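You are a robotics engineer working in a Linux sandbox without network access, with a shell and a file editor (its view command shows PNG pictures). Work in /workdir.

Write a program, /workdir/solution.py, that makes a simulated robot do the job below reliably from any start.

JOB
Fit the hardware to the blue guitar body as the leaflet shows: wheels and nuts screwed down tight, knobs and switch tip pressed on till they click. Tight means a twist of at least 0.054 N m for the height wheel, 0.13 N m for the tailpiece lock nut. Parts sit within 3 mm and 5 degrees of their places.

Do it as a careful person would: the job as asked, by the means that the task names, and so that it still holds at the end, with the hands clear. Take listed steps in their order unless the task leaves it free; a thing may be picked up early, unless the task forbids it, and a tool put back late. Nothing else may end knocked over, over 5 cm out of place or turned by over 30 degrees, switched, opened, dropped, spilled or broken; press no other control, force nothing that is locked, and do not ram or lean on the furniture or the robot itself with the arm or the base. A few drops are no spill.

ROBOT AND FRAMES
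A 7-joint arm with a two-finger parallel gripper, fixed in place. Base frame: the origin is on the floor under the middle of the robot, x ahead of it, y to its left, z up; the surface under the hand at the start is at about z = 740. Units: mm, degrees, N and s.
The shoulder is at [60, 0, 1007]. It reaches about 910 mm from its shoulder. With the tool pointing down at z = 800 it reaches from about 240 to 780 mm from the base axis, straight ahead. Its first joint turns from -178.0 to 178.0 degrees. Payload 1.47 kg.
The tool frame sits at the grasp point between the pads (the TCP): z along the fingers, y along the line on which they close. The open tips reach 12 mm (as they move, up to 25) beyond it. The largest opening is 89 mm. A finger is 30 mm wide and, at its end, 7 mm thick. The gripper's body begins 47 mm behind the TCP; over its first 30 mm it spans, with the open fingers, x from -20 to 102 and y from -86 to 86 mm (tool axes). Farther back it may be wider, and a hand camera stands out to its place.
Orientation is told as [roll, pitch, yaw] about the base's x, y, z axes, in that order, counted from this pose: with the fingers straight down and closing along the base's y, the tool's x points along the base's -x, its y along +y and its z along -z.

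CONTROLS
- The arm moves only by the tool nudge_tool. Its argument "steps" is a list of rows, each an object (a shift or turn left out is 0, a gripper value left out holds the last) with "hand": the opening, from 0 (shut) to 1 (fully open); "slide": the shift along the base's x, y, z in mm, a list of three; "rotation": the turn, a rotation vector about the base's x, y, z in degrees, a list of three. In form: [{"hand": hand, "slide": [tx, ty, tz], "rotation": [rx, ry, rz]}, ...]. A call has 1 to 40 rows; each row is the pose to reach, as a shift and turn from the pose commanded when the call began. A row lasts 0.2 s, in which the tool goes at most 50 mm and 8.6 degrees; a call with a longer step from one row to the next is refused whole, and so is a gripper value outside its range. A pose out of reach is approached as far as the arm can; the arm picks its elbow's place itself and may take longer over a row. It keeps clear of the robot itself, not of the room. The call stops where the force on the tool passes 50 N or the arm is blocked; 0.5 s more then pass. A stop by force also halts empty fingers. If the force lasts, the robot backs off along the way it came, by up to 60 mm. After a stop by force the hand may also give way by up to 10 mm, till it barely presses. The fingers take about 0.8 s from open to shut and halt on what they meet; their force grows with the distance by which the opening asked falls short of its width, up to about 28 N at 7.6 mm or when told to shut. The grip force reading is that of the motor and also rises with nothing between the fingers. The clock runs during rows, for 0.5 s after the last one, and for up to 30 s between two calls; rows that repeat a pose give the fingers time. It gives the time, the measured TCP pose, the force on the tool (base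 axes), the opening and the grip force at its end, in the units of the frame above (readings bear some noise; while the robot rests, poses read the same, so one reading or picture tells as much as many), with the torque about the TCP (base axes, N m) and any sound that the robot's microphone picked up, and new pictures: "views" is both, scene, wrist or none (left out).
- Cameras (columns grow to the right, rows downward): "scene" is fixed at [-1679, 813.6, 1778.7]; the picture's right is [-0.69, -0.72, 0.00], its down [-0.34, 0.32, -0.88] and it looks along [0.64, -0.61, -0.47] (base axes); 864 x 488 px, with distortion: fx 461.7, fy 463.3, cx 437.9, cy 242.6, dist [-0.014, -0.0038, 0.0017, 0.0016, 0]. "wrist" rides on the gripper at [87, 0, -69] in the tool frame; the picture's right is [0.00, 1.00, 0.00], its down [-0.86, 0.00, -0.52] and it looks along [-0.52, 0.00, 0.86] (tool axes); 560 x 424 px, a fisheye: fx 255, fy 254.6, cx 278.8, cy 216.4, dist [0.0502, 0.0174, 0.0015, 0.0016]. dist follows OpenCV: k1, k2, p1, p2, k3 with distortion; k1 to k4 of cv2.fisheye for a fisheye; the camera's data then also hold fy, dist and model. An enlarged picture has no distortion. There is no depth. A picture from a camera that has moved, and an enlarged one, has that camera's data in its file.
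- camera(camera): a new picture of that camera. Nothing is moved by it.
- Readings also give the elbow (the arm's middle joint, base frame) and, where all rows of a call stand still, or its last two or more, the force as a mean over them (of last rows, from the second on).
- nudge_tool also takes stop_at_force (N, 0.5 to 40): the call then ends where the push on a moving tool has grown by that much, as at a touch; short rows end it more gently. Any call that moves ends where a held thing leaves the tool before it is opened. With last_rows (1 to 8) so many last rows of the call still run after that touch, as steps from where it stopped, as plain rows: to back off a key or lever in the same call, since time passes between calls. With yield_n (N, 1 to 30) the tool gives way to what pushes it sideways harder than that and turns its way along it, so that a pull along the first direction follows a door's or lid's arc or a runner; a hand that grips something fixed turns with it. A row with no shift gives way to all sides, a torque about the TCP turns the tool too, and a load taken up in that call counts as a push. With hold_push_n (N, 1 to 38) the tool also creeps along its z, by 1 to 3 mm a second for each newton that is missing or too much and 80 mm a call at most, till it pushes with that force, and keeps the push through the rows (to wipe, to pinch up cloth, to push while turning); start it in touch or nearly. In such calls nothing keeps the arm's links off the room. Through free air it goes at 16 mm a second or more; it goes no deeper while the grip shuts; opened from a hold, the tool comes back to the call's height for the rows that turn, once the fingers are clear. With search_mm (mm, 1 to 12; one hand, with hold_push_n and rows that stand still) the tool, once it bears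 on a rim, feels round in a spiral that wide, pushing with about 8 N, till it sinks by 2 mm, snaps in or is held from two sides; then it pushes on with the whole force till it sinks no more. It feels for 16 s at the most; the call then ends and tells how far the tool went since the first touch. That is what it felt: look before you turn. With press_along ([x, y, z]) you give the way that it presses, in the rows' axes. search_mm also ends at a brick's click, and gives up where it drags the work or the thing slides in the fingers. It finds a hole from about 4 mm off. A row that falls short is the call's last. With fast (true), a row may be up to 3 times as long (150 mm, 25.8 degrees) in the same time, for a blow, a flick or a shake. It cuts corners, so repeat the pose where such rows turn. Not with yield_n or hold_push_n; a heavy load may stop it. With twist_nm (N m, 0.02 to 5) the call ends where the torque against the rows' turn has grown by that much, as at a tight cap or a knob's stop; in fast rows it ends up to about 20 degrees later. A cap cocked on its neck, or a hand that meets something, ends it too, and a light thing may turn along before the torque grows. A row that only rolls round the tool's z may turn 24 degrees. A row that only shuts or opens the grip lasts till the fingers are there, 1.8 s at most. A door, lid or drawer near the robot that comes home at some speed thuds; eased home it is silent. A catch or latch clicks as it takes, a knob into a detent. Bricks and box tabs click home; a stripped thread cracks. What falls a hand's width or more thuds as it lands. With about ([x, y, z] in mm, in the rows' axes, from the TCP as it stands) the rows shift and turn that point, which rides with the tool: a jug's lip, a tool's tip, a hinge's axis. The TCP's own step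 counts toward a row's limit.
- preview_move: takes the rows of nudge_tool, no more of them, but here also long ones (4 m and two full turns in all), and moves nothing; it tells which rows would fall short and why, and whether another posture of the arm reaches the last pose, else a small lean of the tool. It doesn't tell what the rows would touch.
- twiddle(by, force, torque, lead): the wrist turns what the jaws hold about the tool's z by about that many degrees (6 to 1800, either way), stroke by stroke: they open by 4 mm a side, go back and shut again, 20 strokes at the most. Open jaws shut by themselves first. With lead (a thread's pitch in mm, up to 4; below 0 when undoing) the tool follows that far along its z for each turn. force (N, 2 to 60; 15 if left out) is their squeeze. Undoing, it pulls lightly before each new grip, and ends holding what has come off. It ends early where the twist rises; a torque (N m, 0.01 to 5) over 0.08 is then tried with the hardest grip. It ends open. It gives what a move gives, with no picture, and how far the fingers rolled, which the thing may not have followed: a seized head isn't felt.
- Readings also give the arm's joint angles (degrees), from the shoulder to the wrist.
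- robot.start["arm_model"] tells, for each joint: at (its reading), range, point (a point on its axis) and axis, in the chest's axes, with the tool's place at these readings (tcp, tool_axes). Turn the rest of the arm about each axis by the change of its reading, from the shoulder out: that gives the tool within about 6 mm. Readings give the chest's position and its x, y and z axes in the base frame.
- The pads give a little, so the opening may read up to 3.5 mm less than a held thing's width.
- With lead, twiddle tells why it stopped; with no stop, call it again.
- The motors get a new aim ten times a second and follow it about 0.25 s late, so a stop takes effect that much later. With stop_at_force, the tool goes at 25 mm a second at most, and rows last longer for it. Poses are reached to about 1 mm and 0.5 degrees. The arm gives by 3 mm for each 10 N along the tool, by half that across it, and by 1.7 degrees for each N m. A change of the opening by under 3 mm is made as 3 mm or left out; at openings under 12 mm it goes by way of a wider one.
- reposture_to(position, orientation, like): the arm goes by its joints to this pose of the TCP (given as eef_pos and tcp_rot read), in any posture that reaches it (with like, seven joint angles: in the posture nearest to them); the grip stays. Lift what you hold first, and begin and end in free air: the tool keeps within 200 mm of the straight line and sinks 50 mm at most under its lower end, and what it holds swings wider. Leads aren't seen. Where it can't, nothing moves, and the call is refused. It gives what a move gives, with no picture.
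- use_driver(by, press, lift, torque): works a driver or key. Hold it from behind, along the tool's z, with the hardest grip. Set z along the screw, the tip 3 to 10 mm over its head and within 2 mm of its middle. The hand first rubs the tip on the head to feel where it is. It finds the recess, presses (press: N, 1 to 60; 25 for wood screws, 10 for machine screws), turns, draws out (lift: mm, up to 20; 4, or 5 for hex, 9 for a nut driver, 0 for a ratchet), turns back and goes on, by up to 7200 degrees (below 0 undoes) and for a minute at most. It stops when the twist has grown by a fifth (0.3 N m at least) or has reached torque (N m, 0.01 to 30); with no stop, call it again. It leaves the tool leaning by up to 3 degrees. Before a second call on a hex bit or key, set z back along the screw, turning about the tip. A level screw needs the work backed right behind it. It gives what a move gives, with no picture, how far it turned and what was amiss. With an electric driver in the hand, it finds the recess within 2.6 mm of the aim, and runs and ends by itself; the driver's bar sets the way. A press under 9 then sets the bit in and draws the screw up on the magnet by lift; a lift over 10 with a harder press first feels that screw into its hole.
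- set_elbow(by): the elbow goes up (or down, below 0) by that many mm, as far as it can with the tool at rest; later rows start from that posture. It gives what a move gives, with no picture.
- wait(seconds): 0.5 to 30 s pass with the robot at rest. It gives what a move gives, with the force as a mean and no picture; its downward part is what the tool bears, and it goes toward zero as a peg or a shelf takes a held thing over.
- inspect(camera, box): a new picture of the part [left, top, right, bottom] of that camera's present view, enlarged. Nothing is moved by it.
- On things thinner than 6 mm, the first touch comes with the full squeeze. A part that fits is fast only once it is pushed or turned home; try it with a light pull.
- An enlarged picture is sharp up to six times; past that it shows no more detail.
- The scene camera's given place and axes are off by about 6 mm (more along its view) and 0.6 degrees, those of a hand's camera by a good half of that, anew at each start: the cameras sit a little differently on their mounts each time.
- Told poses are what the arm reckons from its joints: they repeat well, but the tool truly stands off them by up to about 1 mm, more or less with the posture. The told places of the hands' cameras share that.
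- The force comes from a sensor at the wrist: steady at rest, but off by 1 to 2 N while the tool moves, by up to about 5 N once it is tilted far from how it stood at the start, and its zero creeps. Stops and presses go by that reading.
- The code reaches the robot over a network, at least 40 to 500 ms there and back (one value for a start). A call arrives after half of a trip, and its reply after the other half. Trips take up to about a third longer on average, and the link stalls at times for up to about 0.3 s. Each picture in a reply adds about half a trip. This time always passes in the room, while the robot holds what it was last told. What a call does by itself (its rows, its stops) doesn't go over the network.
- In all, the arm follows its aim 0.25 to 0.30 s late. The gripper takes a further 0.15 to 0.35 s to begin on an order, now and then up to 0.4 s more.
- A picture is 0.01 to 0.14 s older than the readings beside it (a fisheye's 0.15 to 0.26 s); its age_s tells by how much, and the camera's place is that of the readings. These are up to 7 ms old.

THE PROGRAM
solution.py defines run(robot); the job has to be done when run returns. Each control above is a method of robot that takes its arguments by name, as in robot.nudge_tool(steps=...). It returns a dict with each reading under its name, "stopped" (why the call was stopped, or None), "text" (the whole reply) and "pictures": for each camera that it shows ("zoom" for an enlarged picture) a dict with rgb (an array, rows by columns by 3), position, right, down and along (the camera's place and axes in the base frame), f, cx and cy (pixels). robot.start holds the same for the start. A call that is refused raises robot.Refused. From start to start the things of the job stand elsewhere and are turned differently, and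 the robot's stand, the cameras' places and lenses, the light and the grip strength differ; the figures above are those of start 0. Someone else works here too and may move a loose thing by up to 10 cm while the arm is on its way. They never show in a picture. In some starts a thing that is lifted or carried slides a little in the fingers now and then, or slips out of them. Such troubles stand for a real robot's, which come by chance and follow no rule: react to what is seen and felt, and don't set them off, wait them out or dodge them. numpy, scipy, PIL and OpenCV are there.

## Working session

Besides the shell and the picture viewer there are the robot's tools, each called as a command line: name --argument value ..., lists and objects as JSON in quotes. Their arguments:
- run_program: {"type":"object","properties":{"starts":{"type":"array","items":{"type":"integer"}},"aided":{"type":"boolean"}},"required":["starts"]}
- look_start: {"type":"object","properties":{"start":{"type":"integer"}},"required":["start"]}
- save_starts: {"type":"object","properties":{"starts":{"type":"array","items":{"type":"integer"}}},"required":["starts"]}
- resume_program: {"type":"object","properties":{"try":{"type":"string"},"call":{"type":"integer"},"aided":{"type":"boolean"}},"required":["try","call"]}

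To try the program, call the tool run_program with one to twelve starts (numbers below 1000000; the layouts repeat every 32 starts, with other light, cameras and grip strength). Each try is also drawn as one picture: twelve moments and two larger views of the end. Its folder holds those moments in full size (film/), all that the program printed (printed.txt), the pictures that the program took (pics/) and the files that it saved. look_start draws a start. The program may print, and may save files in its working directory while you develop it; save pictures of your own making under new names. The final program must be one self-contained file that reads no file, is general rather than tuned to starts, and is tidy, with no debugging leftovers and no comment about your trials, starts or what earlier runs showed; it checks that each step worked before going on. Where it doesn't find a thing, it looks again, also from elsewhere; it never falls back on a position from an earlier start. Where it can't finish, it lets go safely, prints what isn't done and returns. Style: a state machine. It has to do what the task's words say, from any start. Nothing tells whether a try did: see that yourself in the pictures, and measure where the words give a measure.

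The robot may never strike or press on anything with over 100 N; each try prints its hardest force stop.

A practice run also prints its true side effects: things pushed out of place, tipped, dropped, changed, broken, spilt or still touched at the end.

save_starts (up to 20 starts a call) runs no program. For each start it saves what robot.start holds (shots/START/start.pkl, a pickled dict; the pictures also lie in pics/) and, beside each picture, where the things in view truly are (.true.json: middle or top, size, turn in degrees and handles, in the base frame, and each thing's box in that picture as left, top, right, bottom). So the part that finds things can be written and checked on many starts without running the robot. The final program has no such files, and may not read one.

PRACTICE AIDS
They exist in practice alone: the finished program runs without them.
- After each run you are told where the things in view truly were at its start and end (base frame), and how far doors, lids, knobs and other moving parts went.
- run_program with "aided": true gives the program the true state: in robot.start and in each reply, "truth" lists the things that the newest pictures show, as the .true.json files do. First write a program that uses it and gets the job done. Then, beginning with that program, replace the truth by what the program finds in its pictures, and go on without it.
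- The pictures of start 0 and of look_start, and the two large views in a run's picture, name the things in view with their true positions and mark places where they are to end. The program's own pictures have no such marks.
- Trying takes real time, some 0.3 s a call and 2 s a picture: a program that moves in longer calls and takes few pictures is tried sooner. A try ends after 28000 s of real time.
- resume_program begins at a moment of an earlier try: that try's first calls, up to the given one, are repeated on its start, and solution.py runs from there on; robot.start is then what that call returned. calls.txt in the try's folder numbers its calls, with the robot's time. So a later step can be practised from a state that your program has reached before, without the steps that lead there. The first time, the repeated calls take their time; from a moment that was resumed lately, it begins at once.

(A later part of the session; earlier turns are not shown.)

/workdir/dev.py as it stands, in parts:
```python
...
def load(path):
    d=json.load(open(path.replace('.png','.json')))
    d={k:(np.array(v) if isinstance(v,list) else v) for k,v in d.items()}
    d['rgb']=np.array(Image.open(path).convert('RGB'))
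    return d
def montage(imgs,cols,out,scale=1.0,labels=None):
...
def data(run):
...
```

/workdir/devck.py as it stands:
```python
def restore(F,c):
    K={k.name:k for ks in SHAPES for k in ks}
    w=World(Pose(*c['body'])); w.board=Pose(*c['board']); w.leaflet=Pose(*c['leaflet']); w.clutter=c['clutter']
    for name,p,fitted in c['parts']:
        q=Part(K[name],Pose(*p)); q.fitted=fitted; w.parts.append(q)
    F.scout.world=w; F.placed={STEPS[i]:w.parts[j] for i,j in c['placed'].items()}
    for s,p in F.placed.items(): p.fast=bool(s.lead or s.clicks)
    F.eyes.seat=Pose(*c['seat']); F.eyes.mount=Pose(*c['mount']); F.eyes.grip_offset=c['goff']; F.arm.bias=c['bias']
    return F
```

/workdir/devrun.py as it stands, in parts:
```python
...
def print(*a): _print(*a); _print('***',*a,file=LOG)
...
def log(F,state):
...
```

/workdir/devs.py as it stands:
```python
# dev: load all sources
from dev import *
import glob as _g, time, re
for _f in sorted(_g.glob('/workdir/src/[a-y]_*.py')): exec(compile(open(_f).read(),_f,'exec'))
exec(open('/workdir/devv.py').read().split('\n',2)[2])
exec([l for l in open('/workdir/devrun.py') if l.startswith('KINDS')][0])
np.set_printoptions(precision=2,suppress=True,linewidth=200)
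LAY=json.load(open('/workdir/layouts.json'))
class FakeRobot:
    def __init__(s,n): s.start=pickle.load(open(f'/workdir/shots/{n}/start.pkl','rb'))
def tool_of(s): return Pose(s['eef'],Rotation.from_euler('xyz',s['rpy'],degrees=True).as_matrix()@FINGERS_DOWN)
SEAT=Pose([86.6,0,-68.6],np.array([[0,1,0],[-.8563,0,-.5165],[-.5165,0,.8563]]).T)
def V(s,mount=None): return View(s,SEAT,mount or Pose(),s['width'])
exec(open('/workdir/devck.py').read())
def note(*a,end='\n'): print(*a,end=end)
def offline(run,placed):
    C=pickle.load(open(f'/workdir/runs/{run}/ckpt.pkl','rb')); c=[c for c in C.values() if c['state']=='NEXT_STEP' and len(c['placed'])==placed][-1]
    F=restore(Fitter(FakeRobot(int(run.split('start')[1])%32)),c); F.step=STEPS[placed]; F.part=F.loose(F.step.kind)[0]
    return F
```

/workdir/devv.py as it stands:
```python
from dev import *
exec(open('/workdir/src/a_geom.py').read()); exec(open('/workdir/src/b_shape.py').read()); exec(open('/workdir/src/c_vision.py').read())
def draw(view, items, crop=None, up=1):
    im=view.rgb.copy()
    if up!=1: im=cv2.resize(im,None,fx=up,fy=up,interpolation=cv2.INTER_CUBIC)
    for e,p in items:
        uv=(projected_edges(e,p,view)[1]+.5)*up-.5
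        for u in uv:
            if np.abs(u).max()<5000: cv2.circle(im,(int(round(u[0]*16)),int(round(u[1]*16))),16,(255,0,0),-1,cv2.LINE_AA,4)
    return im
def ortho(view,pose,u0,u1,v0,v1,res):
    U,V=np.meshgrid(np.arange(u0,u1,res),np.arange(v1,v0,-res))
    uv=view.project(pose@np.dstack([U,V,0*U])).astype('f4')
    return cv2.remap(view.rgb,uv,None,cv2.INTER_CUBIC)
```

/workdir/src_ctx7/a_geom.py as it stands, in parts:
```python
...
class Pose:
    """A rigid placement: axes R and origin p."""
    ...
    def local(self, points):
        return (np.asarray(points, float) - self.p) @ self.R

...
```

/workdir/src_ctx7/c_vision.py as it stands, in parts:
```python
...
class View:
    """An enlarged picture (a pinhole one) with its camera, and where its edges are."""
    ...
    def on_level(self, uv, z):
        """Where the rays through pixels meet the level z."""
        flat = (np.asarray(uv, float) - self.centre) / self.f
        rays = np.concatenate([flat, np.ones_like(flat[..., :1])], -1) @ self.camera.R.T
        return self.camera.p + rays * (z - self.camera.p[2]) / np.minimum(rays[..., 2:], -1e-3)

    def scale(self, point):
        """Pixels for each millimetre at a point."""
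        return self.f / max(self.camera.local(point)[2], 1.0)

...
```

```bash
cd /workdir
grep PROFILE runs/029_start140/log.txt | cut -c1-100; grep -h "hit on" runs/029_start140/log.txt; ./lg 029_start140 330 | grep -v PROFILE | sed -n '3,9p;14,30p'
```

```text
  PROFILE y 20 19.10 depth 3.70 out 6.93 True [-1.7 -0.2  0.4]
  PROFILE y 20 19.10 depth 6.30 out 6.83 True [-1.5 -0.3  0.4]
  PROFILE y 20 19.10 depth 9.10 out 13.33 True [-1.4 -0.3  0.2]
  PROFILE y 20 19.10 depth 12.50 out 13.63 True [-0.9 -0.2  0.3]
  PROFILE y 20 19.10 depth 17.80 out 13.93 True [-1.  -0.4  0.3]
  PROFILE y 20 19.10 depth 24.60 out 13.53 True [-1.1 -0.4  0.2]
  PROFILE y 20 19.10 depth 30.10 out 13.72 True [-0.8 -0.8  0.2]
  PROFILE y 20 19.10 depth 38.40 out 13.42 True [-1.1 -0.7  0.4]
  PROFILE y 60 59.30 depth 3.38 out 7.13 True [-1.3 -0.2  0.4]
  PROFILE y 60 59.30 depth 8.78 out 13.53 True [-0.3 -0.4  0.6]
  PROFILE y 60 59.30 depth 18.38 out 13.72 True [-0.6 -0.5  0.5]
  PROFILE y 60 59.30 depth 30.58 out 13.43 True [-1.2 -1.   0.5]
  PROFILE x 20 19.50 depth 2.60 out 14.58 True [-0.3 -0.4  0.6]
  PROFILE x 20 19.50 depth 5.70 out 14.58 True [-0.5 -0.4  0.4]
  PROFILE x 20 19.50 depth 9.10 out 14.38 True [-0.5 -0.7  0.6]
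  PROFILE x 20 19.50 depth 13.00 out 14.48 True [-0.5 -0.5  0.3]
  PROFILE x 20 19.50 depth 18.20 out 14.48 True [-0.1 -0.7  0.5]
  PROFILE x 20 19.50 depth 24.10 out 14.27 True [-0.5 -0.9  0.8]
  PROFILE x 20 19.50 depth 30.70 out 14.27 True [-0.2 -0.8  0.3]
  PROFILE x 20 19.50 depth 38.10 out 14.27 True [-0.4 -0.6  0.4]
[228 553s] RECOVER black knob | plan [108.4 187.8 -5.4] T0 |
[235 572s] PICK black knob rss 190 cpu 117 | before grasp [-0.15 -0.13 0. ] 0.83 184.86 | gripped 23.00 of 25.00 F [ 0.3 -0.6 0.9] lean 20.00 moved [ 0. -0.1 0.3] |
[243 591s] RESTAGE black knob | set down short 0.91 lean 12.00 T 7.80 [275.98 101.91 32.34] | plan [269.2 93.9 7.5] T0 | READY black knob 4 | found tailpiece [-333.8 -115.8 5.5] T0 | found bridge [-417.6 -118. 6.8] T0 | found amber knob [267.9 -28.9 7.5] T0 | found black knob [250.7 19.1 7.4] T0 | found gold humbucker [-432.3 90
[260 623s] PICK switch ring rss 190 cpu 120 | before grasp [ 0.39 0.12 -0. ] 0.96 225.00 | gripped 31.60 of 34.00 F [ 0.4 -0.6 0.3] lean 0.00 moved [ 0.1 -0.1 0.3] |
[266 640s] HOVER switch ring |
[266 640s] RESTAGE switch ring | set down short 0.50 lean 0.00 T 0.14 [345.06 69.87 24.48] | plan [345.7 69.9 0.9] T0 true [-0.5 0.1 -0.3] 0 |
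[277 663s] PICK switch ring rss 190 cpu 121 | before grasp [ 0.12 0.13 -0. ] 0.96 225.00 | !! 282 stopped in row 3: the held thing left the tool; the commanded pose is now the measured one | gripped 0.00 of 34.00 F [0.8 0.1 1.4] lean 0.00 moved [0.1 0.1 0.4] |*** Trouble in PICK: the jaws shut to 0.0 mm, not to the width of the 
[308 730s] RECOVER switch ring | plan [346.1 70.2 1.3] T0 true [-0.8 0.5 -0.8] 0 |
[316 745s] PICK switch ring rss 190 cpu 124 | before grasp [-0.05 -0.18 -0. ] 0.94 225.00 | gripped 0.00 of 34.00 F [ 0.8 -0.4 0.4] lean 0.00 moved [0.2 0.2 0.7] |*** Trouble in PICK: the jaws shut to 0.0 mm, not to the width of the switch ring |
[321 759s] RECOVER switch ring | plan [345.9 70.1 0.9] T0 true [-0.7 0.3 -0.3] 0 |
[329 773s] PICK switch ring rss 190 cpu 125 | before grasp [ 0.1 0. -0. ] 0.96 223.50 | gripped 0.00 of 34.00 F [ 0.7 -0.6 1.2] lean 0.00 moved [ 0.1 -0.3 0.7] |*** Trouble in PICK: the jaws shut to 0.0 mm, not to the width of the switch ring |
[334 785s] RECOVER switch ring | plan [346.5 70.8 0.9] T0 true [-1.4 -0.1 -0.3] 0 |
[342 799s] PICK switch ring rss 190 cpu 126 | before grasp [-0.2 0.33 0. ] 0.95 225.00 | gripped 0.00 of 34.00 F [ 0.5 -0.7 1.1] lean 0.00 moved [ 0. -0.1 0.4] |*** Trouble in PICK: the jaws shut to 0.0 mm, not to the width of the switch ring |
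[349 818s] RECOVER switch ring | plan [347.1 71.1 1. ] T0 true [-0.7 0.5 -0.4] 0 |
[357 832s] PICK switch ring rss 190 cpu 127 | before grasp [-0.3 0.31 -0. ] 0.94 225.00 | gripped 0.00 of 34.00 F [ 0.2 -0.2 0.6] lean 0.00 moved [-0.1 0. 0.3] |*** Trouble in PICK: the jaws shut to 0.0 mm, not to the width of the switch ring |
[364 850s] RECOVER switch ring | plan [346.9 71. 0.8] T0 true [-0.6 0.3 -0.2] 0 |
[372 864s] PICK switch ring rss 190 cpu 128 | before grasp [-0.85 -1.07 0. ] 0.95 220.50 | gripped 0.00 of 34.00 F [ 0.4 -0.7 2.3] lean 0.00 moved [ 0.1 -0.3 0.9] |*** Trouble in PICK: the jaws shut to 0.0 mm, not to the width of the switch ring |
[379 887s] GIVE_UP switch ring | GAVE UP switch ring | found bridge [-417.6 -118. 6.8] T0 | found amber knob [267.9 -28.9 7.5] T0 | found black knob [250.7 19.1 7.4] T0 | found gold humbucker [-432.3 90. 14.1] T0 | found lock nut [320.8 1.3 5. ] T0 | found amber knob [ 337.9 -161.9 6.7] T0 | found black humbucker [-324.1 114.2 1
[381 892s] PICK switch tip rss 190 cpu 128 | before grasp [-0.9 0.18 0. ] 0.89 48.30 | ground -0.54 True | gripped 9.40 of 10.00 F [ 0. -0.1 0.2] lean 55.00 moved [0. 0. 0.] |
[388 911s] HOVER switch tip | in hand [-0. -0.01 -0.19] 0.68 free [-0.93 -0.01 -0.15] -1.70 | place [ 0.18 -0.14 -0.07] 0.75 316.60 | poke (0, 0) off [0.17 0.4 ] touch 22.25 [0.1 0. 0.8] push 22.01 [0.1 0.6 0.1] | poke (1.1, 0) off [ 1.34 -0.13] touch 21.83 [0.1 0.3 0.8] push 21.81 [-0.1 0.2 0.3] | poke (-1.1, 0) off [-0.81 -0.0
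[409 948s] RECOVER switch tip |
[410 952s] RESTAGE switch tip | set down short 0.74 lean 0.00 T 33.60 [374.54 27.04 30.01] | plan [367.2 10.8 4.5] T89 |
[421 976s] PICK switch tip rss 190 cpu 131 | before grasp [-0.88 0.52 0. ] 0.91 47.60 | ground -0.82 True | gripped 9.80 of 10.00 F [ 0.1 -0.1 0.1] lean 55.00 moved [0. 0. 0.] |
[427 994s] HOVER switch tip | in hand [0. 0.2 0.03] 0.74 free [ 0.2 0.29 -0.04] 0.52 | place [ 0.23 -0.21 -0.45] 0.73 318.60 | poke (0, 0) off [0.27 0.51] touch 21.02 [ 0.1 -0.3 0.4] push 19.92 [ 0.5 -2.4 2.3] push 17.58 [ 0.8 -2.7 3. ] | lowered 16.68 room 6.50 [ 0.7 -1.2 0. ] |
```

```bash
cd /workdir; cat > lg2 <<'E'
#!/bin/bash
# condensed log without repeated 'found' lines / switch ring
grep -v -e "^  found" -e PROFILE runs/$1/log.txt | cut -c1-170 | awk '/^\[/{printf "\n%s |", $0; next}{printf "%s |", $0}' | sed 's/the twist at the wrist rose to the torque asked for/TQ/g; s/; the commanded pose is now the measured one//g; s/ rss [0-9]* cpu [0-9]*//; s/before grasp/bg/; s/  */ /g' | cut -c1-${2:-600}
E
chmod +x lg2; for s in 128 129 137 140; do echo "== $s"; grep -A16 "HOVER switch tip" runs/029_start$s/log.txt | grep -e poke -e lowered -e "in hand" -e place -e Trouble | cut -c1-150 | head -14; done; for s in 131 133 136 139 141 142 143; do echo "== $s";  grep -A16 "HOVER switch tip" runs/029_start$s/log.txt | grep -e poke -e lowered -e "in hand" -e Trouble | cut -c1-150 | head; done
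```

```text
== 128
  in hand [-0.   -0.09 -0.14] 0.75 free [-0.81 -0.13 -0.02] -0.99 true [-1.  -0.6  0.5] 0
  place [ 0.36 -0.07  0.  ] 0.68 322.60
  poke (0, 0) off [0.03 0.4 ]  touch 21.73 [-0.3  0.9  0.8]  push 21.51 [-0.1  1.   0. ]  
  poke (1.1, 0) off [ 2.31 -0.02]  touch 21.51 [-0.3  0.9  0.8]  push 21.27 [-0.5  1.2  0.6]  
  poke (-1.1, 0) off [0.   0.12]  touch 21.39 [-0.5  0.8  0.9]  push 21.17 [-0.8  0.9  1.1]  
  poke (0.5, 1) off [1.1  1.02]  touch 21.29 [-0.7  0.7  0.7]  push 21.11 [-0.8  1.   0.2]  
  poke (-0.5, -1) off [ 0.58 -0.68]  touch 21.03 [-0.3  0.6  0.7]  push 21.14 [-0.5  0.5  0.6]  
  poke (-0.5, 1) off [0.85 0.78]  touch 20.97 [-0.6  0.9  0.9]  push 20.88 [-0.4  0.6  0.9]  
  poke (0.5, -1) off [ 1.4 -0.9]  touch 20.95 [-0.4  0.8  0.6]  push 20.85 [-0.2  0.9  0.4]  
  poke (2.2, 0) off [3.43 0.38]  touch 20.85 [-0.3  0.8  0.4]  push 17.51 [ 2.2  0.2 -0.2]  
  lowered 14.11 room 6.50 [0.9 0.7 0.1]
*** Trouble in INSERT: the switch tip has gone down beside its pin
  in hand [-0.    0.18 -0.19] 0.66 free [-0.5   0.24 -0.06] -0.47 true [ 0.  -0.5  0.1] 2
  place [ 1.   -0.72 -1.17] 0.67 320.00
== 129
  in hand [-0.   -0.03 -0.02] 0.70 free [-0.93 -0.11  0.21] -0.47 true [ 0.9 -0.1  0. ] 1
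  place [ 0.44  0.25 -0.27] 0.73 322.30
  poke (0, 0) off [ 0.4  -0.06]  touch 21.81 [-0.9  2.2  2.7]  push 20.32 [1.3 2.2 3.3]  push 17.82 [1.4 1.1 5.8]  
  lowered 12.21 room 6.50 [ 1.8  3.6 -0.6]
*** Trouble in INSERT: the switch tip has gone down beside its pin
  in hand [0.   0.21 0.43] 0.68 free [0.51 0.24 0.3 ] 0.82 true [ 1.1  0.  -0.1] 1
  place [ 0.79  0.01 -0.09] 0.70 322.60
  poke (0, 0) off [ 0.13 -0.3 ]  touch 21.67 [-1.1  1.2  2.4]  push 19.60 [-1.6  1.6  4.9]  push 17.57 [-1.1  2.1  4.2]  
  lowered 16.37 room 5.50 [-1.2  3.1  3.3]
== 137
  in hand [ 0.    0.13 -0.05] 0.74 free [ 0.85  0.15 -0.27] 0.32
  place [ 0.93 -0.36 -0.87] 0.72 320.60
  poke (0, 0) off [ 0.26 -0.48]  touch 22.13 [-0.5 -1.1  0.5]  push 21.72 [-2.3 -0.7  2.6]  
  poke (1.1, 0) off [1.39 0.03]  touch 21.90 [-1.3 -1.1  0.6]  push 21.68 [-1.9 -1.1  2.2]  
  poke (-1.1, 0) off [-1.48  0.13]  touch 22.30 [-0.7 -1.3  0.5]  push 20.12 [ 1.5 -2.7  2.1]  push 17.96 [-2.  -4.7  4.4]  
  lowered 12.00 room 6.50 [ 2.  -2.6 -5.9]
*** Trouble in INSERT: the switch tip has gone down beside its pin
  in hand [-0.    0.02  0.02] 0.63 free [-0.99  0.02  0.25] -0.23
  place [ 1.36  1.13 -1.38] 0.74 317.60
  poke (0, 0) off [ 0.42 -0.07]  touch 21.74 [-1.3  0.4 -0.4]  push 20.15 [ 0.1 -0.8  1. ]  push 17.45 [-0.4  1.1  2.2]  
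  lowered 17.11 room 6.00 [ 0.9  1.2 -0.3]
== 140
  in hand [-0.   -0.01 -0.19] 0.68 free [-0.93 -0.01 -0.15] -1.70
  place [ 0.18 -0.14 -0.07] 0.75 316.60
  poke (0, 0) off [0.17 0.4 ]  touch 22.25 [0.1 0.  0.8]  push 22.01 [0.1 0.6 0.1]  
  poke (1.1, 0) off [ 1.34 -0.13]  touch 21.83 [0.1 0.3 0.8]  push 21.81 [-0.1  0.2  0.3]  
  poke (-1.1, 0) off [-0.81 -0.07]  touch 21.25 [-0.4 -0.2  0.4]  push 18.79 [-2.6 -2.6  4. ]  
  lowered 14.23 room 7.50 [ 0.5  0.1 -2.9]
*** Trouble in INSERT: the switch tip has gone down beside its pin
  in hand [0.   0.2  0.03] 0.74 free [ 0.2   0.29 -0.04] 0.52
  place [ 0.23 -0.21 -0.45] 0.73 318.60
  poke (0, 0) off [0.27 0.51]  touch 21.02 [ 0.1 -0.3  0.4]  push 19.92 [ 0.5 -2.4  2.3]  push 17.58 [ 0.8 -2.7  3. ]  
  lowered 16.68 room 6.50 [ 0.7 -1.2  0. ]
== 131
  in hand [ 0.   -0.34  0.45] 0.76 free [-0.27 -0.4   0.47] 0.45
  poke (0, 0) off [-0.13  0.5 ]  touch 19.81 [-2.3  0.   2.9]  push 17.75 [-2.1  0.8  2.3]  
  lowered 17.31 room 6.00 [-1.   0.7  0.1]
== 133
  in hand [-0.    0.15 -0.13] 0.72 free [-0.83  0.27  0.04] -0.13
  poke (0, 0) off [-0.26 -0.15]  touch 21.42 [-0.3 -1.3  1.4]  push 19.18 [ 1.4 -2.   3.5]  
  lowered 16.94 room 8.00 [ 1.6 -0.4  1.5]
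== 136
  in hand [0.   0.06 0.11] 0.57 free [ 0.46  0.11 -0.04] 0.72
  poke (0, 0) off [0.49 0.3 ]  touch 22.32 [1.3 0.2 0. ]  push 20.50 [-0.3 -1.8  2.6]  push 17.60 [ 0.5 -0.8  1.9]  
  lowered 17.63 room 6.50 [ 0.8 -0.7  0.1]
== 139
  in hand [-0.    0.16  0.41] 0.75 free [-0.74  0.24  0.58] -0.62
  poke (0, 0) off [-0.14 -0.39]  touch 21.92 [1.  0.1 2.1]  push 19.93 [-1.6  1.5  3.6]  push 17.63 [-1.1  2.3  4.1]  
  lowered 16.87 room 6.50 [0.7 0.9 1.6]
== 141
  in hand [-0.   -0.09 -0.12] 0.67 free [-0.34 -0.1  -0.06] 0.10
  poke (0, 0) off [-0.05 -0.14]  touch 20.28 [-1.3 -0.6  2.5]  push 17.26 [-2.3 -1.1  3.9]  
  lowered 16.29 room 6.00 [ 0.  -0.5  0.8]
== 142
  in hand [-0.   -0.15 -0.18] 0.75 free [-0.61 -0.22 -0.05] 0.09
  poke (0, 0) off [ 0.19 -0.2 ]  touch 22.25 [-0.7  0.7  1.3]  push 20.17 [-2.3  2.8  3.7]  push 17.73 [-1.7  3.5  3.8]  
  lowered 17.23 room 6.00 [-0.7  1.7  1.7]
== 143
  in hand [-0.    0.   -0.07] 0.69 free [-0.53  0.03  0.09] -0.50 true [-1.9  0.7  0.3] 1
  poke (0, 0) off [0.47 0.08]  touch 21.80 [-0.9  0.5  3. ]  push 19.91 [-2.   0.9  4.8]  push 18.75 [-0.4  5.5  4.2]  
  lowered 16.96 room 7.50 [-1.4  3.1  2.5]
```

```bash
cd /workdir; ./lg2 029_start129 260 | sed -n '3,60p' | grep -v "switch tip" | head -48; echo; ./lg2 029_start131 260 | sed -n '3,40p'
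```

```text
[5 10s] TRUE_CAMERA |
[41 76s] SURVEY | plan [-464.2 -164.8 -6.2] T0 true [ 0.3 -0.2 0.1] 0 |
[252 621s] PICK bridge | bg [ 0.4 -0.01 -0. ] 0.65 480.96 | gripped 86.10 of 86.00 F [ 0. -0.2 0.7] lean 0.00 moved [-0.1 0. 0.4] |
[259 652s] RESTAGE bridge | !! 260 stopped in row 1: the held thing left the tool |*** Trouble in RESTAGE: the arm did not get where it was sent (stopped in row 1: the held thing left the tool) |
[260 653s] RECOVER bridge | plan [-467.7 -161.3 -6.3] T0 true [ 0.3 -0.1 0.2] 0 | READY bridge 3 | plan [ 245.1 -185.7 -2.9] T44 |
[269 667s] PICK lock nut | bg [ 0.55 0.26 -0. ] 0.48 142.50 | gripped 15.50 of 16.70 F [-0.3 -0.2 0.6] lean 0.00 moved [0. 0.1 0. ] |
[275 687s] RESTAGE lock nut | set down short 0.49 lean 30.00 T 13.86 [270.11 -9.98 30.35] | plan [271.3 -9.5 5.6] T0 true [ 0.5 0.2 -1.1] 0 | READY lock nut 2 |
[287 710s] SEARCH lock nut |*** Trouble in SEARCH: no lock nut is to be seen |
[469 1163s] RECOVER lock nut |
[469 1163s] SEARCH lock nut | !! 559 stopped in row 7: the arm was blocked (arm near the robot's body) |*** Trouble in SEARCH: the arm did not get where it was sent (stopped in row 7: the arm was blocked (arm near the robot's body); the commanded pose is now t
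[559 1370s] RECOVER lock nut |
[559 1370s] SEARCH lock nut | !! 663 stopped in row 7: the arm was blocked (arm near the robot's body) |*** Trouble in SEARCH: the arm did not get where it was sent (stopped in row 7: the arm was blocked (arm near the robot's body); the commanded pose is now t
[663 1613s] RECOVER lock nut |
[663 1613s] SEARCH lock nut |*** Trouble in SEARCH: no lock nut is to be seen |
[827 2028s] RECOVER lock nut |
[827 2028s] SEARCH lock nut |*** Trouble in SEARCH: no lock nut is to be seen |
[1012 2465s] GIVE_UP lock nut | GAVE UP lock nut | plan [-315.3 122.6 13.8] T0 true [ 0.5 -0.4 -1.1] 0 |
[1012 2465s] PICK gold humbucker | bg [ 0.54 -0.24 -0. ] 0.85 575.20 | gripped 38.00 of 37.90 F [-1.1 0.1 0.5] lean 10.00 moved [-0.2 -0.1 -0.1] |
[1018 2493s] RESTAGE gold humbucker | set down short 1.84 lean 6.00 T 4.10 [-243.89 -101.48 33.03] | plan [-244.2 -100.5 13.8] T0 true [ 0.1 -0.4 -1. ] 0 | READY gold humbucker 2 | plan [216.4 192.4 -5.6] T0 true [ 0.4 0.4 -1.1] 0 |
[1033 2519s] PICK black knob | bg [ 0.02 0.12 -0. ] 0.76 182.52 | gripped 23.10 of 25.00 F [-1.4 0.3 0.6] lean 20.00 moved [0. 0. 0.2] |
[1039 2537s] RESTAGE black knob | set down short 1.31 lean 12.00 T 7.60 [-312.5 -121.33 30.8 ] | plan [-309.2 -125.5 7.6] T0 true [ 0.7 0.3 -0.8] 0 | READY black knob 2 |
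[1061 2577s] SEARCH switch ring |*** Trouble in SEARCH: no switch ring is to be seen |
[1244 2998s] RECOVER switch ring |
[1244 2998s] SEARCH switch ring | !! 1314 stopped in row 13: the arm was blocked (arm near the robot's body) |*** Trouble in SEARCH: the arm did not get where it was sent (stopped in row 13: the arm was blocked (arm near the robot's body); the commanded pose i
[1314 3163s] RECOVER switch ring |
[1314 3163s] SEARCH switch ring |*** Trouble in SEARCH: no switch ring is to be seen |
[1480 3567s] RECOVER switch ring |
[1480 3567s] SEARCH switch ring |*** Trouble in SEARCH: no switch ring is to be seen |
[1668 4047s] GIVE_UP switch ring | GAVE UP switch ring | plan [ 413.9 -189.3 -8.3] T89 |

[7 16s] TRUE_CAMERA |
[44 99s] SURVEY | plan [-442.4 -175.1 7.6] T10 true [ 0.3 -0.4 -0.3] 0 |
[248 751s] PICK bridge | bg [-0.28 0.16 -0. ] 0.59 496.08 | gripped 13.60 of 12.80 F [0.2 0. 1.1] lean 9.91 moved [0.2 0.2 0.5] |
[256 789s] RESTAGE bridge | set down short 2.43 lean 0.00 T 0.10 [-245.06 -100.06 28.42] | plan [-245.3 -99.4 7. ] T0 true [-0.1 -0.2 0.1] 0 | READY bridge 2 | plan [ 231.2 -180.3 -5.8] T90 true [-0.3 -0.7 0.5] 90 |
[267 818s] PICK lock nut | bg [0.38 0.13 0. ] 0.54 157.00 | gripped 15.60 of 16.70 F [-0.1 0. 0. ] lean 0.00 moved [0. 0. 0.] |
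[274 842s] RESTAGE lock nut | set down short -0.10 lean 60.00 T 30.66 [273.05 11.42 29.54] | plan [272. 15.8 5. ] T0 true [-0.3 -0.6 -0.5] 0 | READY lock nut 2 |
[287 876s] SEARCH gold humbucker |*** Trouble in SEARCH: no gold humbucker is to be seen |
[454 1445s] RECOVER gold humbucker |
[454 1445s] SEARCH gold humbucker |*** Trouble in SEARCH: no gold humbucker is to be seen |
[627 2044s] RECOVER gold humbucker |
[627 2044s] SEARCH gold humbucker |*** Trouble in SEARCH: no gold humbucker is to be seen |
[755 2460s] GIVE_UP gold humbucker | GAVE UP gold humbucker | plan [ 152.6 -185.9 0.4] T43 true [ 0.1 -0.7 -0.7] 42 |
[755 2460s] PICK amber knob | bg [-0.05 -0.18 -0. ] 0.85 163.54 | gripped 24.40 of 25.00 F [-0.2 -0.4 -0.4] lean 10.08 moved [ 0.2 0. -1. ] |
[761 2491s] RESTAGE amber knob | set down short 0.78 lean 30.00 T 11.67 [-225.08 -15.03 32.12] | plan [-225.7 -14.4 7.8] T0 true [-0.3 -0.5 -0.8] 0 | READY amber knob 2 |
[782 2537s] SEARCH switch ring |*** Trouble in SEARCH: no switch ring is to be seen |
[988 3109s] RECOVER switch ring |
[988 3109s] SEARCH switch ring |*** Trouble in SEARCH: no switch ring is to be seen |
[1162 3618s] RECOVER switch ring |
[1162 3618s] SEARCH switch ring |*** Trouble in SEARCH: no switch ring is to be seen |
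[1358 4175s] GIVE_UP switch ring | GAVE UP switch ring | plan [ 458.8 -107.4 -8.6] T89 |
[1358 4175s] PICK switch tip | bg [-0.21 0.05 0. ] 0.90 51.10 | ground -0.17 False | gripped 16.70 of 16.00 F [-1.6 0.4 3.5] lean 0.00 moved [-0.4 -0.7 0.3] |
[1364 4204s] RESTAGE switch tip | set down short -0.07 lean 0.00 T 90.00 [358.94 45.8 25.72] | plan [348. 33.7 4.5] T89 |
[1375 4230s] PICK switch tip | bg [0.79 0.49 0. ] 0.89 48.30 | ground -1.03 True | gripped 9.70 of 10.00 F [-2. 0.7 -1.2] lean 55.00 moved [0. 0. 0.] |
[1381 4252s] HOVER switch tip | in hand [ 0. -0.34 0.45] 0.76 free [-0.27 -0.4 0.47] 0.45 | place [ 0.36 0.11 -0.5 ] 0.69 322.00 | poke (0, 0) off [-0.13 0.5 ] touch 19.81 [-2.3 0. 2.9] push 17.75 [-2.1 0.8 2.3] | lowered 17.31 room 6.00 [-1. 0.7 0.1] |
[1395 4285s] PRESS switch tip | press touch 16.90 | !! 1399 heard: snap | press 20 11.30 [-6.1 -1.3 15.2] 1 |
[1401 4305s] CHECK switch tip | check 0.85 3 seat [ 0.15 -0.5 0.95] 0.61 0 |*** Not done: the spacer at (99, 41) on the body |*** Not done: the spacer at (99, -41) on the body |*** Not done: the height wheel at (55, 37) on the body |*** Not done: the height wh
```

```bash
cd /workdir; cat dev.py | head -40; cat t_over.py; cat src/c_vision.py; ls runs/029_start129/pics | wc -l; grep found runs/029_start129/log.txt | head -14; echo; grep found runs/029_start131/log.txt | head -14; du -sh runs; df -h . | tail -1
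```

```text
import numpy as np, json, glob, cv2, os
from PIL import Image
def load(path):
    d=json.load(open(path.replace('.png','.json')))
    d={k:(np.array(v) if isinstance(v,list) else v) for k,v in d.items()}
    d['rgb']=np.array(Image.open(path).convert('RGB'))
    return d
def montage(imgs,cols,out,scale=1.0,labels=None):
    imgs=[np.ascontiguousarray(i) for i in imgs]
    h=max(i.shape[0] for i in imgs); w=max(i.shape[1] for i in imgs)
    rows=(len(imgs)+cols-1)//cols
    M=np.zeros((rows*h,cols*w,3),np.uint8)
    for k,i in enumerate(imgs):
        if i.ndim==2: i=np.dstack([i]*3)
        M[k//cols*h:k//cols*h+i.shape[0],k%cols*w:k%cols*w+i.shape[1]]=i
    if scale!=1: M=cv2.resize(M,None,fx=scale,fy=scale,interpolation=cv2.INTER_AREA)
    if labels:
        for k,l in enumerate(labels):
            cv2.putText(M,str(l),(int(k%cols*w*scale)+3,int(k//cols*h*scale)+14),0,0.45,(255,255,0),1,cv2.LINE_AA)
    Image.fromarray(M).save(out)
import pickle
def data(run):
    f=sorted(glob.glob(f'/workdir/runs/{run}/data.pkl' if 'start' in run else f'/workdir/runs/{run}*/data.pkl'))[-1]
    d=pickle.load(open(f,'rb'))
    fs=sorted((p for p in glob.glob(os.path.dirname(f)+'/pics/*.png') if 'scene' not in p),key=lambda f:int(os.path.basename(f).split('_')[0]))
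    class Lazy(dict):
        def __getitem__(s,k): return np.array(Image.open(dict.__getitem__(s,'file')).convert('RGB')) if k=='rgb' else dict.__getitem__(s,k)
    if d['shots'][0]['rgb'] is None: d['shots']=[Lazy(s,file=p) for s,p in zip(d['shots'],fs)]
    else:
        for s in d['shots']: s['rgb']=cv2.imdecode(s['rgb'],1)
    return d
from devs import *
import sys
# t_over.py run pattern [max] : overlays of recorded fits
d=data(sys.argv[1]); K={k.name:k for ks in SHAPES for k in ks}; M=Pose(*d['mount']); S=Pose(*d['seat']); ims=[]; lab=[]
for i,name,p,R in d['over']:
    s=d['shots'][i]
    if re.search(sys.argv[2],s['tag']):
        v=View(s,S,M,s['width']); ims.append(draw(v,[(K[name].edges,Pose(p,R))])); lab.append(f"{s['call']} {s['tag']}")
n=int(sys.argv[3]) if len(sys.argv)>3 else 6
montage(ims[-n:],min(n,4),'/tmp/o.png',min(1,3/min(n,4))*0.8,lab[-n:])
# ---------------------------------------------------------------- pictures and edge fitting


def sample(image, uv):
    """Values of an image at an array of pixel positions."""
    flat = np.asarray(uv, np.float32).reshape(-1, 2)
    padded = np.vstack([flat, np.zeros((-len(flat) % 512 + 512, 2), np.float32)]).reshape(-1, 512, 2)
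    values = cv2.remap(image, padded, None, cv2.INTER_LINEAR, borderMode=cv2.BORDER_CONSTANT)
    return values.reshape(-1, *image.shape[2:])[:len(flat)].reshape(*uv.shape[:-1], *image.shape[2:])


class View:
    """An enlarged picture (a pinhole one) with its camera, and where its edges are."""

    def __init__(self, picture, seat, mount, opening):
        self.rgb = np.ascontiguousarray(picture["rgb"])
        self.f, self.centre = picture["f"], np.array([picture["cx"], picture["cy"]])
        axes = np.array([picture["right"], picture["down"], picture["along"]]).T
        self.told = Pose(picture["position"], Rotation.from_matrix(axes).as_matrix())
        self.camera, self.tool, self.opening = self.told @ mount, self.told @ seat.inverse(), opening
        self.tensors = {}

    def project(self, points):
        q = self.camera.local(points)
        return self.centre + self.f * q[..., :2] / np.maximum(q[..., 2:], 1.0)

    def on_level(self, uv, z):
        """Where the rays through pixels meet the level z."""
        flat = (np.asarray(uv, float) - self.centre) / self.f
        rays = np.concatenate([flat, np.ones_like(flat[..., :1])], -1) @ self.camera.R.T
        return self.camera.p + rays * (z - self.camera.p[2]) / np.minimum(rays[..., 2:], -1e-3)

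    def scale(self, point):
        """Pixels for each millimetre at a point."""
        return self.f / max(self.camera.local(point)[2], 1.0)

    def shows(self, uv):
        return ((uv > 3) & (uv < np.subtract(self.rgb.shape[1::-1], 4))).all(-1)

    def behind_hand(self, points):
        return behind_hand(self.tool.local(points), self.tool.local(self.camera.p), self.opening)

    def tensor(self, blur):
        """Colour gradients as (xx - yy, 2 xy), in units of the weakest edge that counts."""
        if blur not in self.tensors:
            image = cv2.GaussianBlur(np.sqrt(self.rgb.astype(np.float32) + 12), (0, 0), blur)
            gx, gy = (cv2.Sobel(image, cv2.CV_32F, *d) * blur / 8 for d in ((1, 0), (0, 1)))
            floor = 3.0 * math.sqrt(np.percentile((gx * gx + gy * gy).sum(2)[::3, ::3], 35)) + 0.1
            self.tensors[blur] = np.dstack([(gx * gx - gy * gy).sum(2), 2 * (gx * gy).sum(2)]) / floor ** 2
        return self.tensors[blur]

    def contrast(self, uv, normal, blur):
        """Strength of the edge across the given normals at pixels."""
        t = sample(self.tensor(blur), uv)
        nx, ny = normal[..., 0], normal[..., 1]
        along = t[..., 0] * (nx * nx - ny * ny) + t[..., 1] * 2 * nx * ny
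        return np.sqrt(np.maximum(3 * along - 2 * np.hypot(t[..., 0], t[..., 1]), 0))


def projected_edges(edges, pose, view):
    """The edge points that would show if nothing stood before them, with their pixels, normals there and weights."""
    sight = unit(pose.local(view.camera.p) - edges.point)
    a, b, end_on = (np.einsum("ij,ij->i", sight, v) for v in (edges.face1, edges.face2, edges.tangent))
    weight = np.where(a * b < 0, 1.0, edges.crease * (np.minimum(a, b) > 0.12)) * (np.abs(end_on) < 0.96)
    index = np.flatnonzero(weight)
    points = pose @ edges.point[index]
    uv = view.project(points)
    along = view.project(points + 0.2 * edges.tangent[index] @ pose.R.T) - uv
    return points, uv, unit(along[:, ::-1] * [1, -1]), weight[index]


def match_edges(edges, pose, view, reach, hidden=None, shift=(0, 0)):
    """For each edge point that shows: where it is, its normal in the picture, and the way to the best edge near it."""
    points, uv, normal, weight = projected_edges(edges, pose, view)
    uv = uv + shift
    keep = view.shows(uv)
    if hidden is not None and keep.any():
        keep[keep] = ~hidden(points[keep], view)
    points, uv, normal, weight = points[keep], uv[keep], normal[keep], weight[keep]
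    scale = view.scale(points.mean(0)) if len(points) else 1.0
    span = max(reach * scale, 2.5)
    blur = 1.2 if span < 14 else 2.4
    steps = np.linspace(-span, span, 2 * int(span / blur * 1.3 + 1) + 1)
    strength = view.contrast(uv[:, None] + steps[:, None] * normal[:, None], normal[:, None], blur)
    left, mid, right = strength[:, :-2], strength[:, 1:-1], strength[:, 2:]
    merit = (mid >= left) * (mid > right) * mid ** 2 / (mid ** 2 + 1.5) * (1 + 0.1 * np.log1p(mid))
    merit *= 1 - 0.6 * np.abs(steps[1:-1]) / span
    rows, best = np.arange(len(points)), merit.argmax(1)
    l, m, r = left[rows, best], mid[rows, best], right[rows, best]
    gap = steps[best + 1] + (steps[1] - steps[0]) * np.clip(0.5 * (l - r) / (l - 2 * m + r - 1e-9), -0.5, 0.5)
    found = (merit[rows, best] > 0) * m ** 2 / (m ** 2 + 1.5)
    return points, normal, gap, found, weight, scale


def edge_equations(points, normal, view, about):
    """How each gap closes as the shape moves (shift, turn about a point) and as the camera does."""
    q = view.camera.local(points)
    pull = np.column_stack([normal, -(normal * q[:, :2]).sum(1) / q[:, 2]]) * view.f / q[:, 2:]
    world = pull @ view.camera.R.T
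    return np.hstack([world, np.cross(points - about, world)]), -np.hstack([pull, np.cross(q, pull)])


def trust(gap, found, weight, reach, scale):
    """Weights of matched edges, such that stray ones count for little."""
    spread = max(0.35 * reach * scale, 0.7)
    return weight * found / (1 + (gap / spread) ** 2) ** 2 / spread ** 2


def fit_pose(edges, pose, views, reaches, slack, hidden=None, axes=np.eye(3)):
    """Moves a shape till its edges lie on those in the views.

    slack: how far (mm along, degrees about the given axes) the shape is thought to be from where it starts.
    """
    prior, both = pose, np.kron(np.eye(2), axes)
    stiffness = both @ np.diag(8 / np.r_[slack[:3], np.radians(slack[3:])] ** 2) @ both.T
    for reach in reaches:
        H, g = stiffness.copy(), stiffness @ np.r_[prior.p - pose.p, np.radians(turn_vector(prior.R @ pose.R.T))]
        for view in views:
            points, normal, gap, found, weight, scale = match_edges(edges, pose, view, reach, hidden)
            J = edge_equations(points, normal, view, pose.p)[0]
            w = trust(gap, found, weight, reach, scale)
            H += J.T @ (J * w[:, None])
            g += J.T @ (w * gap)
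        step = np.linalg.solve(H, g)
        pose = Pose(pose.p + step[:3], spin(step[3:]) @ pose.R)
    return pose


def agreement(edges, pose, views, hidden=None, within=0.3):
    """The share of a shape's visible edges that the views show, and how many points that rests on."""
    good = total = 0.0
    for view in views:
        _, _, gap, found, weight, scale = match_edges(edges, pose, view, 3 * within, hidden)
        good += (weight * np.minimum(1.25 * found, 1) / (1 + (gap / max(within * scale, 1.0)) ** 4)).sum()
        total += weight.sum()
    return good / (total + 5), total


class EdgeMap:
    """Where a view has edges in each of eight directions, in hundredths on a coarse grid. Known edges count neither way."""

    EVEN = 0.45

    def __init__(self, view, cell, span, known=()):
        self.view, self.cell, self.span = view, cell, span
        t = view.tensor(1.2)
        size = 2 * np.hypot(t[..., 0], t[..., 1])
        maps = []
        for a in np.arange(8) * np.pi / 4:
            power = np.maximum(3 * (t[..., 0] * math.cos(a) + t[..., 1] * math.sin(a)) - size, 0)
            found = cv2.dilate(power / (power + 1.5), np.ones((cell + 1,) * 2, np.uint8))[::cell, ::cell]
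            maps.append(cv2.GaussianBlur(found, (0, 0), 0.6) - self.EVEN)
        self.maps = np.rint(100 * np.array(maps)).astype(np.int8)
        for edges, pose in known:
            self.discount(edges, pose)
        padded = np.pad(self.maps, ((0, 0), (2 * span,) * 2, (2 * span,) * 2))
        self.windows = np.lib.stride_tricks.sliding_window_view(padded, (2 * span + 1,) * 2, (1, 2))

    def places(self, edges, pose, border):
        """Direction, row, column and weight of the edge points that face the view and lie in it or its border."""
        points, uv, normal, weight = projected_edges(edges, pose, self.view)
        column, row = np.rint(uv / self.cell).astype(int).T + border
        keep = (np.minimum(row, column) >= 0) & (row < self.maps.shape[1] + 2 * border) & (column < self.maps.shape[2] + 2 * border)
        direction = np.rint(np.arctan2(normal[:, 1], normal[:, 0]) * 8 / np.pi).astype(int) % 8
        return direction[keep], row[keep], column[keep], weight[keep], points[keep]

    def discount(self, edges, pose):
        direction, row, column, _, points = self.places(edges, pose, 0)
        if len(points):
            mask = np.zeros(self.maps.shape, np.uint8)
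            for nearby in (-1, 0, 1):
                mask[(direction + nearby) % 8, row, column] = 1
            radius = 1 + round(2.0 * self.view.scale(points.mean(0)) / self.cell)
            mask = np.array([cv2.dilate(m, np.ones((2 * radius + 1,) * 2, np.uint8)) for m in mask])
            self.maps[mask > 0] = np.minimum(self.maps[mask > 0], 0)

    def scores(self, edges, pose, hidden=None):
        """How well a shape's edges are met, for each shift by whole cells."""
        direction, row, column, weight, points = self.places(edges, pose, self.span)
        if hidden is not None:
            weight = weight * ~hidden(points, self.view)
        return np.einsum("i,ijk->jk", weight.astype(np.float32), self.windows[direction, row, column])

    def best_shift(self, edges, pose, hidden=None):
        """The shift in pixels that lays a shape best on the edges."""
        scores = self.scores(edges, pose, hidden)
        return (np.array(np.unravel_index(scores.argmax(), scores.shape))[::-1] - self.span) * self.cell


1518
  found bridge [-464.2 -164.8   -6.2] T0
  found black knob [334.4 -19.5   7.7] T0
  found tailpiece [-370.9 -148.4    5.7] T0
  found amber knob [328.5  27.5   7. ] T0
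  found amber knob [242.3  91.7   7.3] T0
  found black knob [216.3 192.7  -5.5] T0
  found lock nut [ 245.1 -185.7   -2.9] T44
  found switch tip [ 413.  -189.1   -8.3] T89
  found black humbucker [-251.2   13.4   14.1] T0
  found black knob [334.4 -19.5   7.7] T0
  found tailpiece [-370.9 -148.4    5.7] T0
  found amber knob [328.5  27.5   7. ] T0
  found amber knob [242.3  91.7   7.3] T0
  found black knob [216.3 192.7  -5.5] T0

  found amber knob [291.  173.4   7.5] T0
  found tailpiece [-334.7 -115.6    6. ] T0
  found black knob [325.1 -26.5   7.2] T0
  found black knob [316.9  99.5   7.2] T0
  found black humbucker [-271.9  147.4   13.9] T0
  found bridge [-442.4 -175.1    7.6] T10
  found amber knob [ 152.3 -185.9    0.4] T43
  found lock nut [229.  129.2   5.2] T0
  found switch tip [ 458.4 -105.7   -8.6] T89
  found lock nut [ 231.2 -180.3   -5.8] T90
  found amber knob [291.  173.4   7.5] T0
  found tailpiece [-334.7 -115.6    6. ] T0
  found black knob [325.1 -26.5   7.2] T0
  found black knob [316.9  99.5   7.2] T0
4.4G	runs
/dev/vda        252G  5.9G   76G   8% /
```

```bash
cd /workdir; export OMP_NUM_THREADS=1 OPENBLAS_NUM_THREADS=1; cat > t_show.py <<'E'
from devs import *
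import sys
# t_show.py run lo hi [run lo hi ...] : pictures taken in calls lo..hi
a=sys.argv[1:]; ims=[]; lab=[]
for run,lo,hi in zip(a[::3],a[1::3],a[2::3]):
    for s in data(run)['shots']:
        if int(lo)<=s['call']<=int(hi): ims.append(s['rgb']); lab.append(f"{run[-3:]} {s['call']} {s['tag']}")
n=len(ims); cols=3 if n<=6 else 4 if n<=12 else 6
montage(ims,cols,'/tmp/o.png',min(1,1200/560/cols),lab); print(n)
E
./py t_show.py 029_start129 1050 1061 029_start131 772 782 029_start131 281 287 029_start129 282 287
```

```text
16
```

View /tmp/o.png

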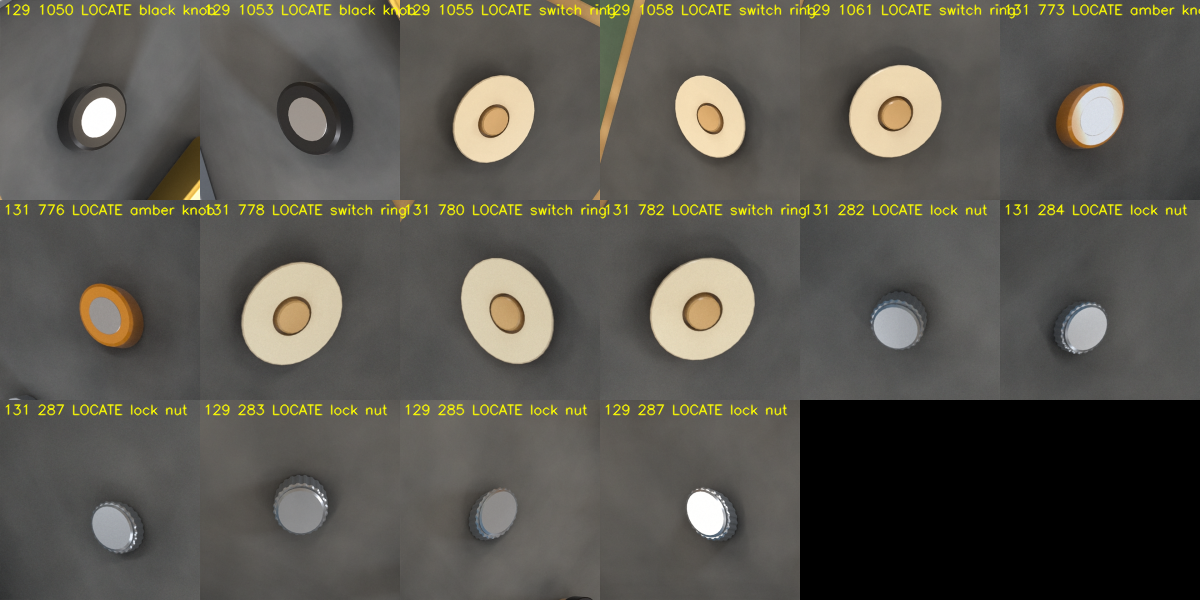

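```bash
cd /workdir; export OMP_NUM_THREADS=1 OPENBLAS_NUM_THREADS=1; cat > t_list.py <<'E'
from devs import *
import sys
run,lo,hi=sys.argv[1],int(sys.argv[2]),int(sys.argv[3])
d=data(run); C=pickle.load(open(f'/workdir/runs/{run}/ckpt.pkl','rb')); c=list(C.values())[-1]; B=Pose(*c['board']); S=Pose(*d['seat']); M=Pose(*d['mount']); last=None
for s in d['shots']:
    if lo<=s['call']<=hi and s['cam']=='zoom':
        v=View(dict(s,rgb=np.zeros((560,560,3),np.uint8)),S,M,s['width']); p=B.local(v.on_level(np.array([280.,280]),B.p[2]))[:2]
        if last is None or np.linalg.norm(p-last)>25: print(f"{s['call']}:({p[0]:.0f},{p[1]:.0f}) z{v.camera.p[2]-B.p[2]:.0f} s{v.scale(v.on_level(np.array([280.,280]),B.p[2])):.1f}",end='  ')
        last=p
print()
E
./py t_list.py 029_start129 41 252; echo; ./py t_list.py 029_start131 44 248
```

```text
41:(81,178) z403 s0.8  43:(185,-73) z299 s1.5  46:(372,-68) z301 s1.7  49:(375,131) z300 s1.9  51:(173,129) z300 s2.0  53:(-195,137) z300 s1.5  55:(-396,143) z299 s1.5  57:(-384,-63) z299 s1.6  59:(-179,-77) z300 s1.9  61:(-399,111) z193 s3.7  63:(-396,144) z195 s3.0  65:(-409,120) z193 s3.8  67:(-470,-147) z183 s3.9  72:(-454,-136) z183 s3.1  75:(338,-28) z192 s6.5  81:(-316,220) z181 s4.8  88:(-382,-133) z196 s4.3  90:(-408,-136) z195 s2.9  92:(-383,-124) z196 s4.2  94:(335,25) z191 s7.4  102:(245,90) z192 s8.4  108:(217,198) z177 s9.2  114:(249,-189) z179 s9.1  120:(418,-191) z178 s8.8  127:(-262,35) z195 s3.6  133:(-277,20) z196 s3.3  135:(-384,211) z186 s8.6  141:(263,190) z178 s8.8  147:(248,-200) z178 s9.1  153:(-14,-72) z299 s1.6  155:(-12,137) z299 s1.6  157:(615,-123) z300 s1.7  159:(582,109) z299 s1.4  162:(-618,110) z298 s1.3  165:(-629,-109) z300 s1.5  167:(-679,-122) z185 s8.1  173:(-669,6) z232 s7.1  177:(-679,-161) z176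 s8.8  184:(-669,-204) z176 s8.9  191:(-665,54) z230 s7.5  195:(-670,-36) z206 s8.5  201:(-669,-78) z192 s9.1  207:(-487,-203) z179 s9.0  213:(-686,7) z231 s7.1  217:(-471,-121) z179 s9.1  224:(672,121) z181 s3.8  226:(676,-201) z182 s4.7  232:(687,-156) z181 s4.3  238:(684,79) z236 s3.6  242:(669,29) z210 s3.6  248:(672,-73) z190 s3.8  

44:(43,253) z403 s0.8  46:(170,-72) z298 s1.6  48:(425,-124) z299 s1.7  50:(441,87) z299 s1.5  52:(186,137) z299 s1.5  54:(-193,138) z298 s1.6  57:(-380,135) z298 s1.8  60:(-383,-59) z298 s1.5  62:(-175,-79) z298 s1.9  64:(299,177) z193 s4.3  66:(282,198) z193 s3.6  70:(291,173) z191 s8.5  77:(-329,-103) z193 s3.9  82:(-359,-101) z193 s3.0  85:(330,-22) z189 s6.9  92:(317,98) z189 s8.6  99:(-274,159) z193 s4.3  104:(-305,162) z192 s3.0  107:(-427,-178) z193 s4.0  115:(154,-191) z176 s7.9  122:(-334,212) z176 s7.4  130:(-294,228) z176 s9.0  136:(232,126) z189 s8.2  142:(-382,215) z175 s8.6  149:(465,-104) z175 s8.0  155:(236,-181) z176 s9.1  161:(13,-74) z299 s1.6  163:(11,135) z298 s1.6  166:(611,-118) z298 s1.7  169:(619,86) z299 s1.6  171:(-571,149) z298 s1.6  174:(-623,-113) z297 s1.6  177:(-666,33) z181 s4.0  184:(-669,193) z236 s5.1  190:(-679,-109) z180 s4.2  197:(-677,-151) z180 s4.7  203:(-675,-190) z180 s4.7  210:(693,-20) z180 s3.3  215:(677,-52) z181 s3.5  218:(-662,7) z180 s3.9  223:(-695,-4) z179 s3.2  227:(669,-18) z180 s3.6  235:(680,-135) z181 s4.8  240:(701,-144) z180 s3.6  242:(688,164) z181 s3.4  244:(670,61) z196 s3.7  
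```

```bash
cd /workdir; export OMP_NUM_THREADS=1 OPENBLAS_NUM_THREADS=1; ./py t_show.py 029_start129 55 55 029_start129 61 65 029_start129 141 146 029_start131 57 57 029_start131 122 122  029_start131 142 142 029_start131 177 177 029_start129 167 167
```

```text
12
```

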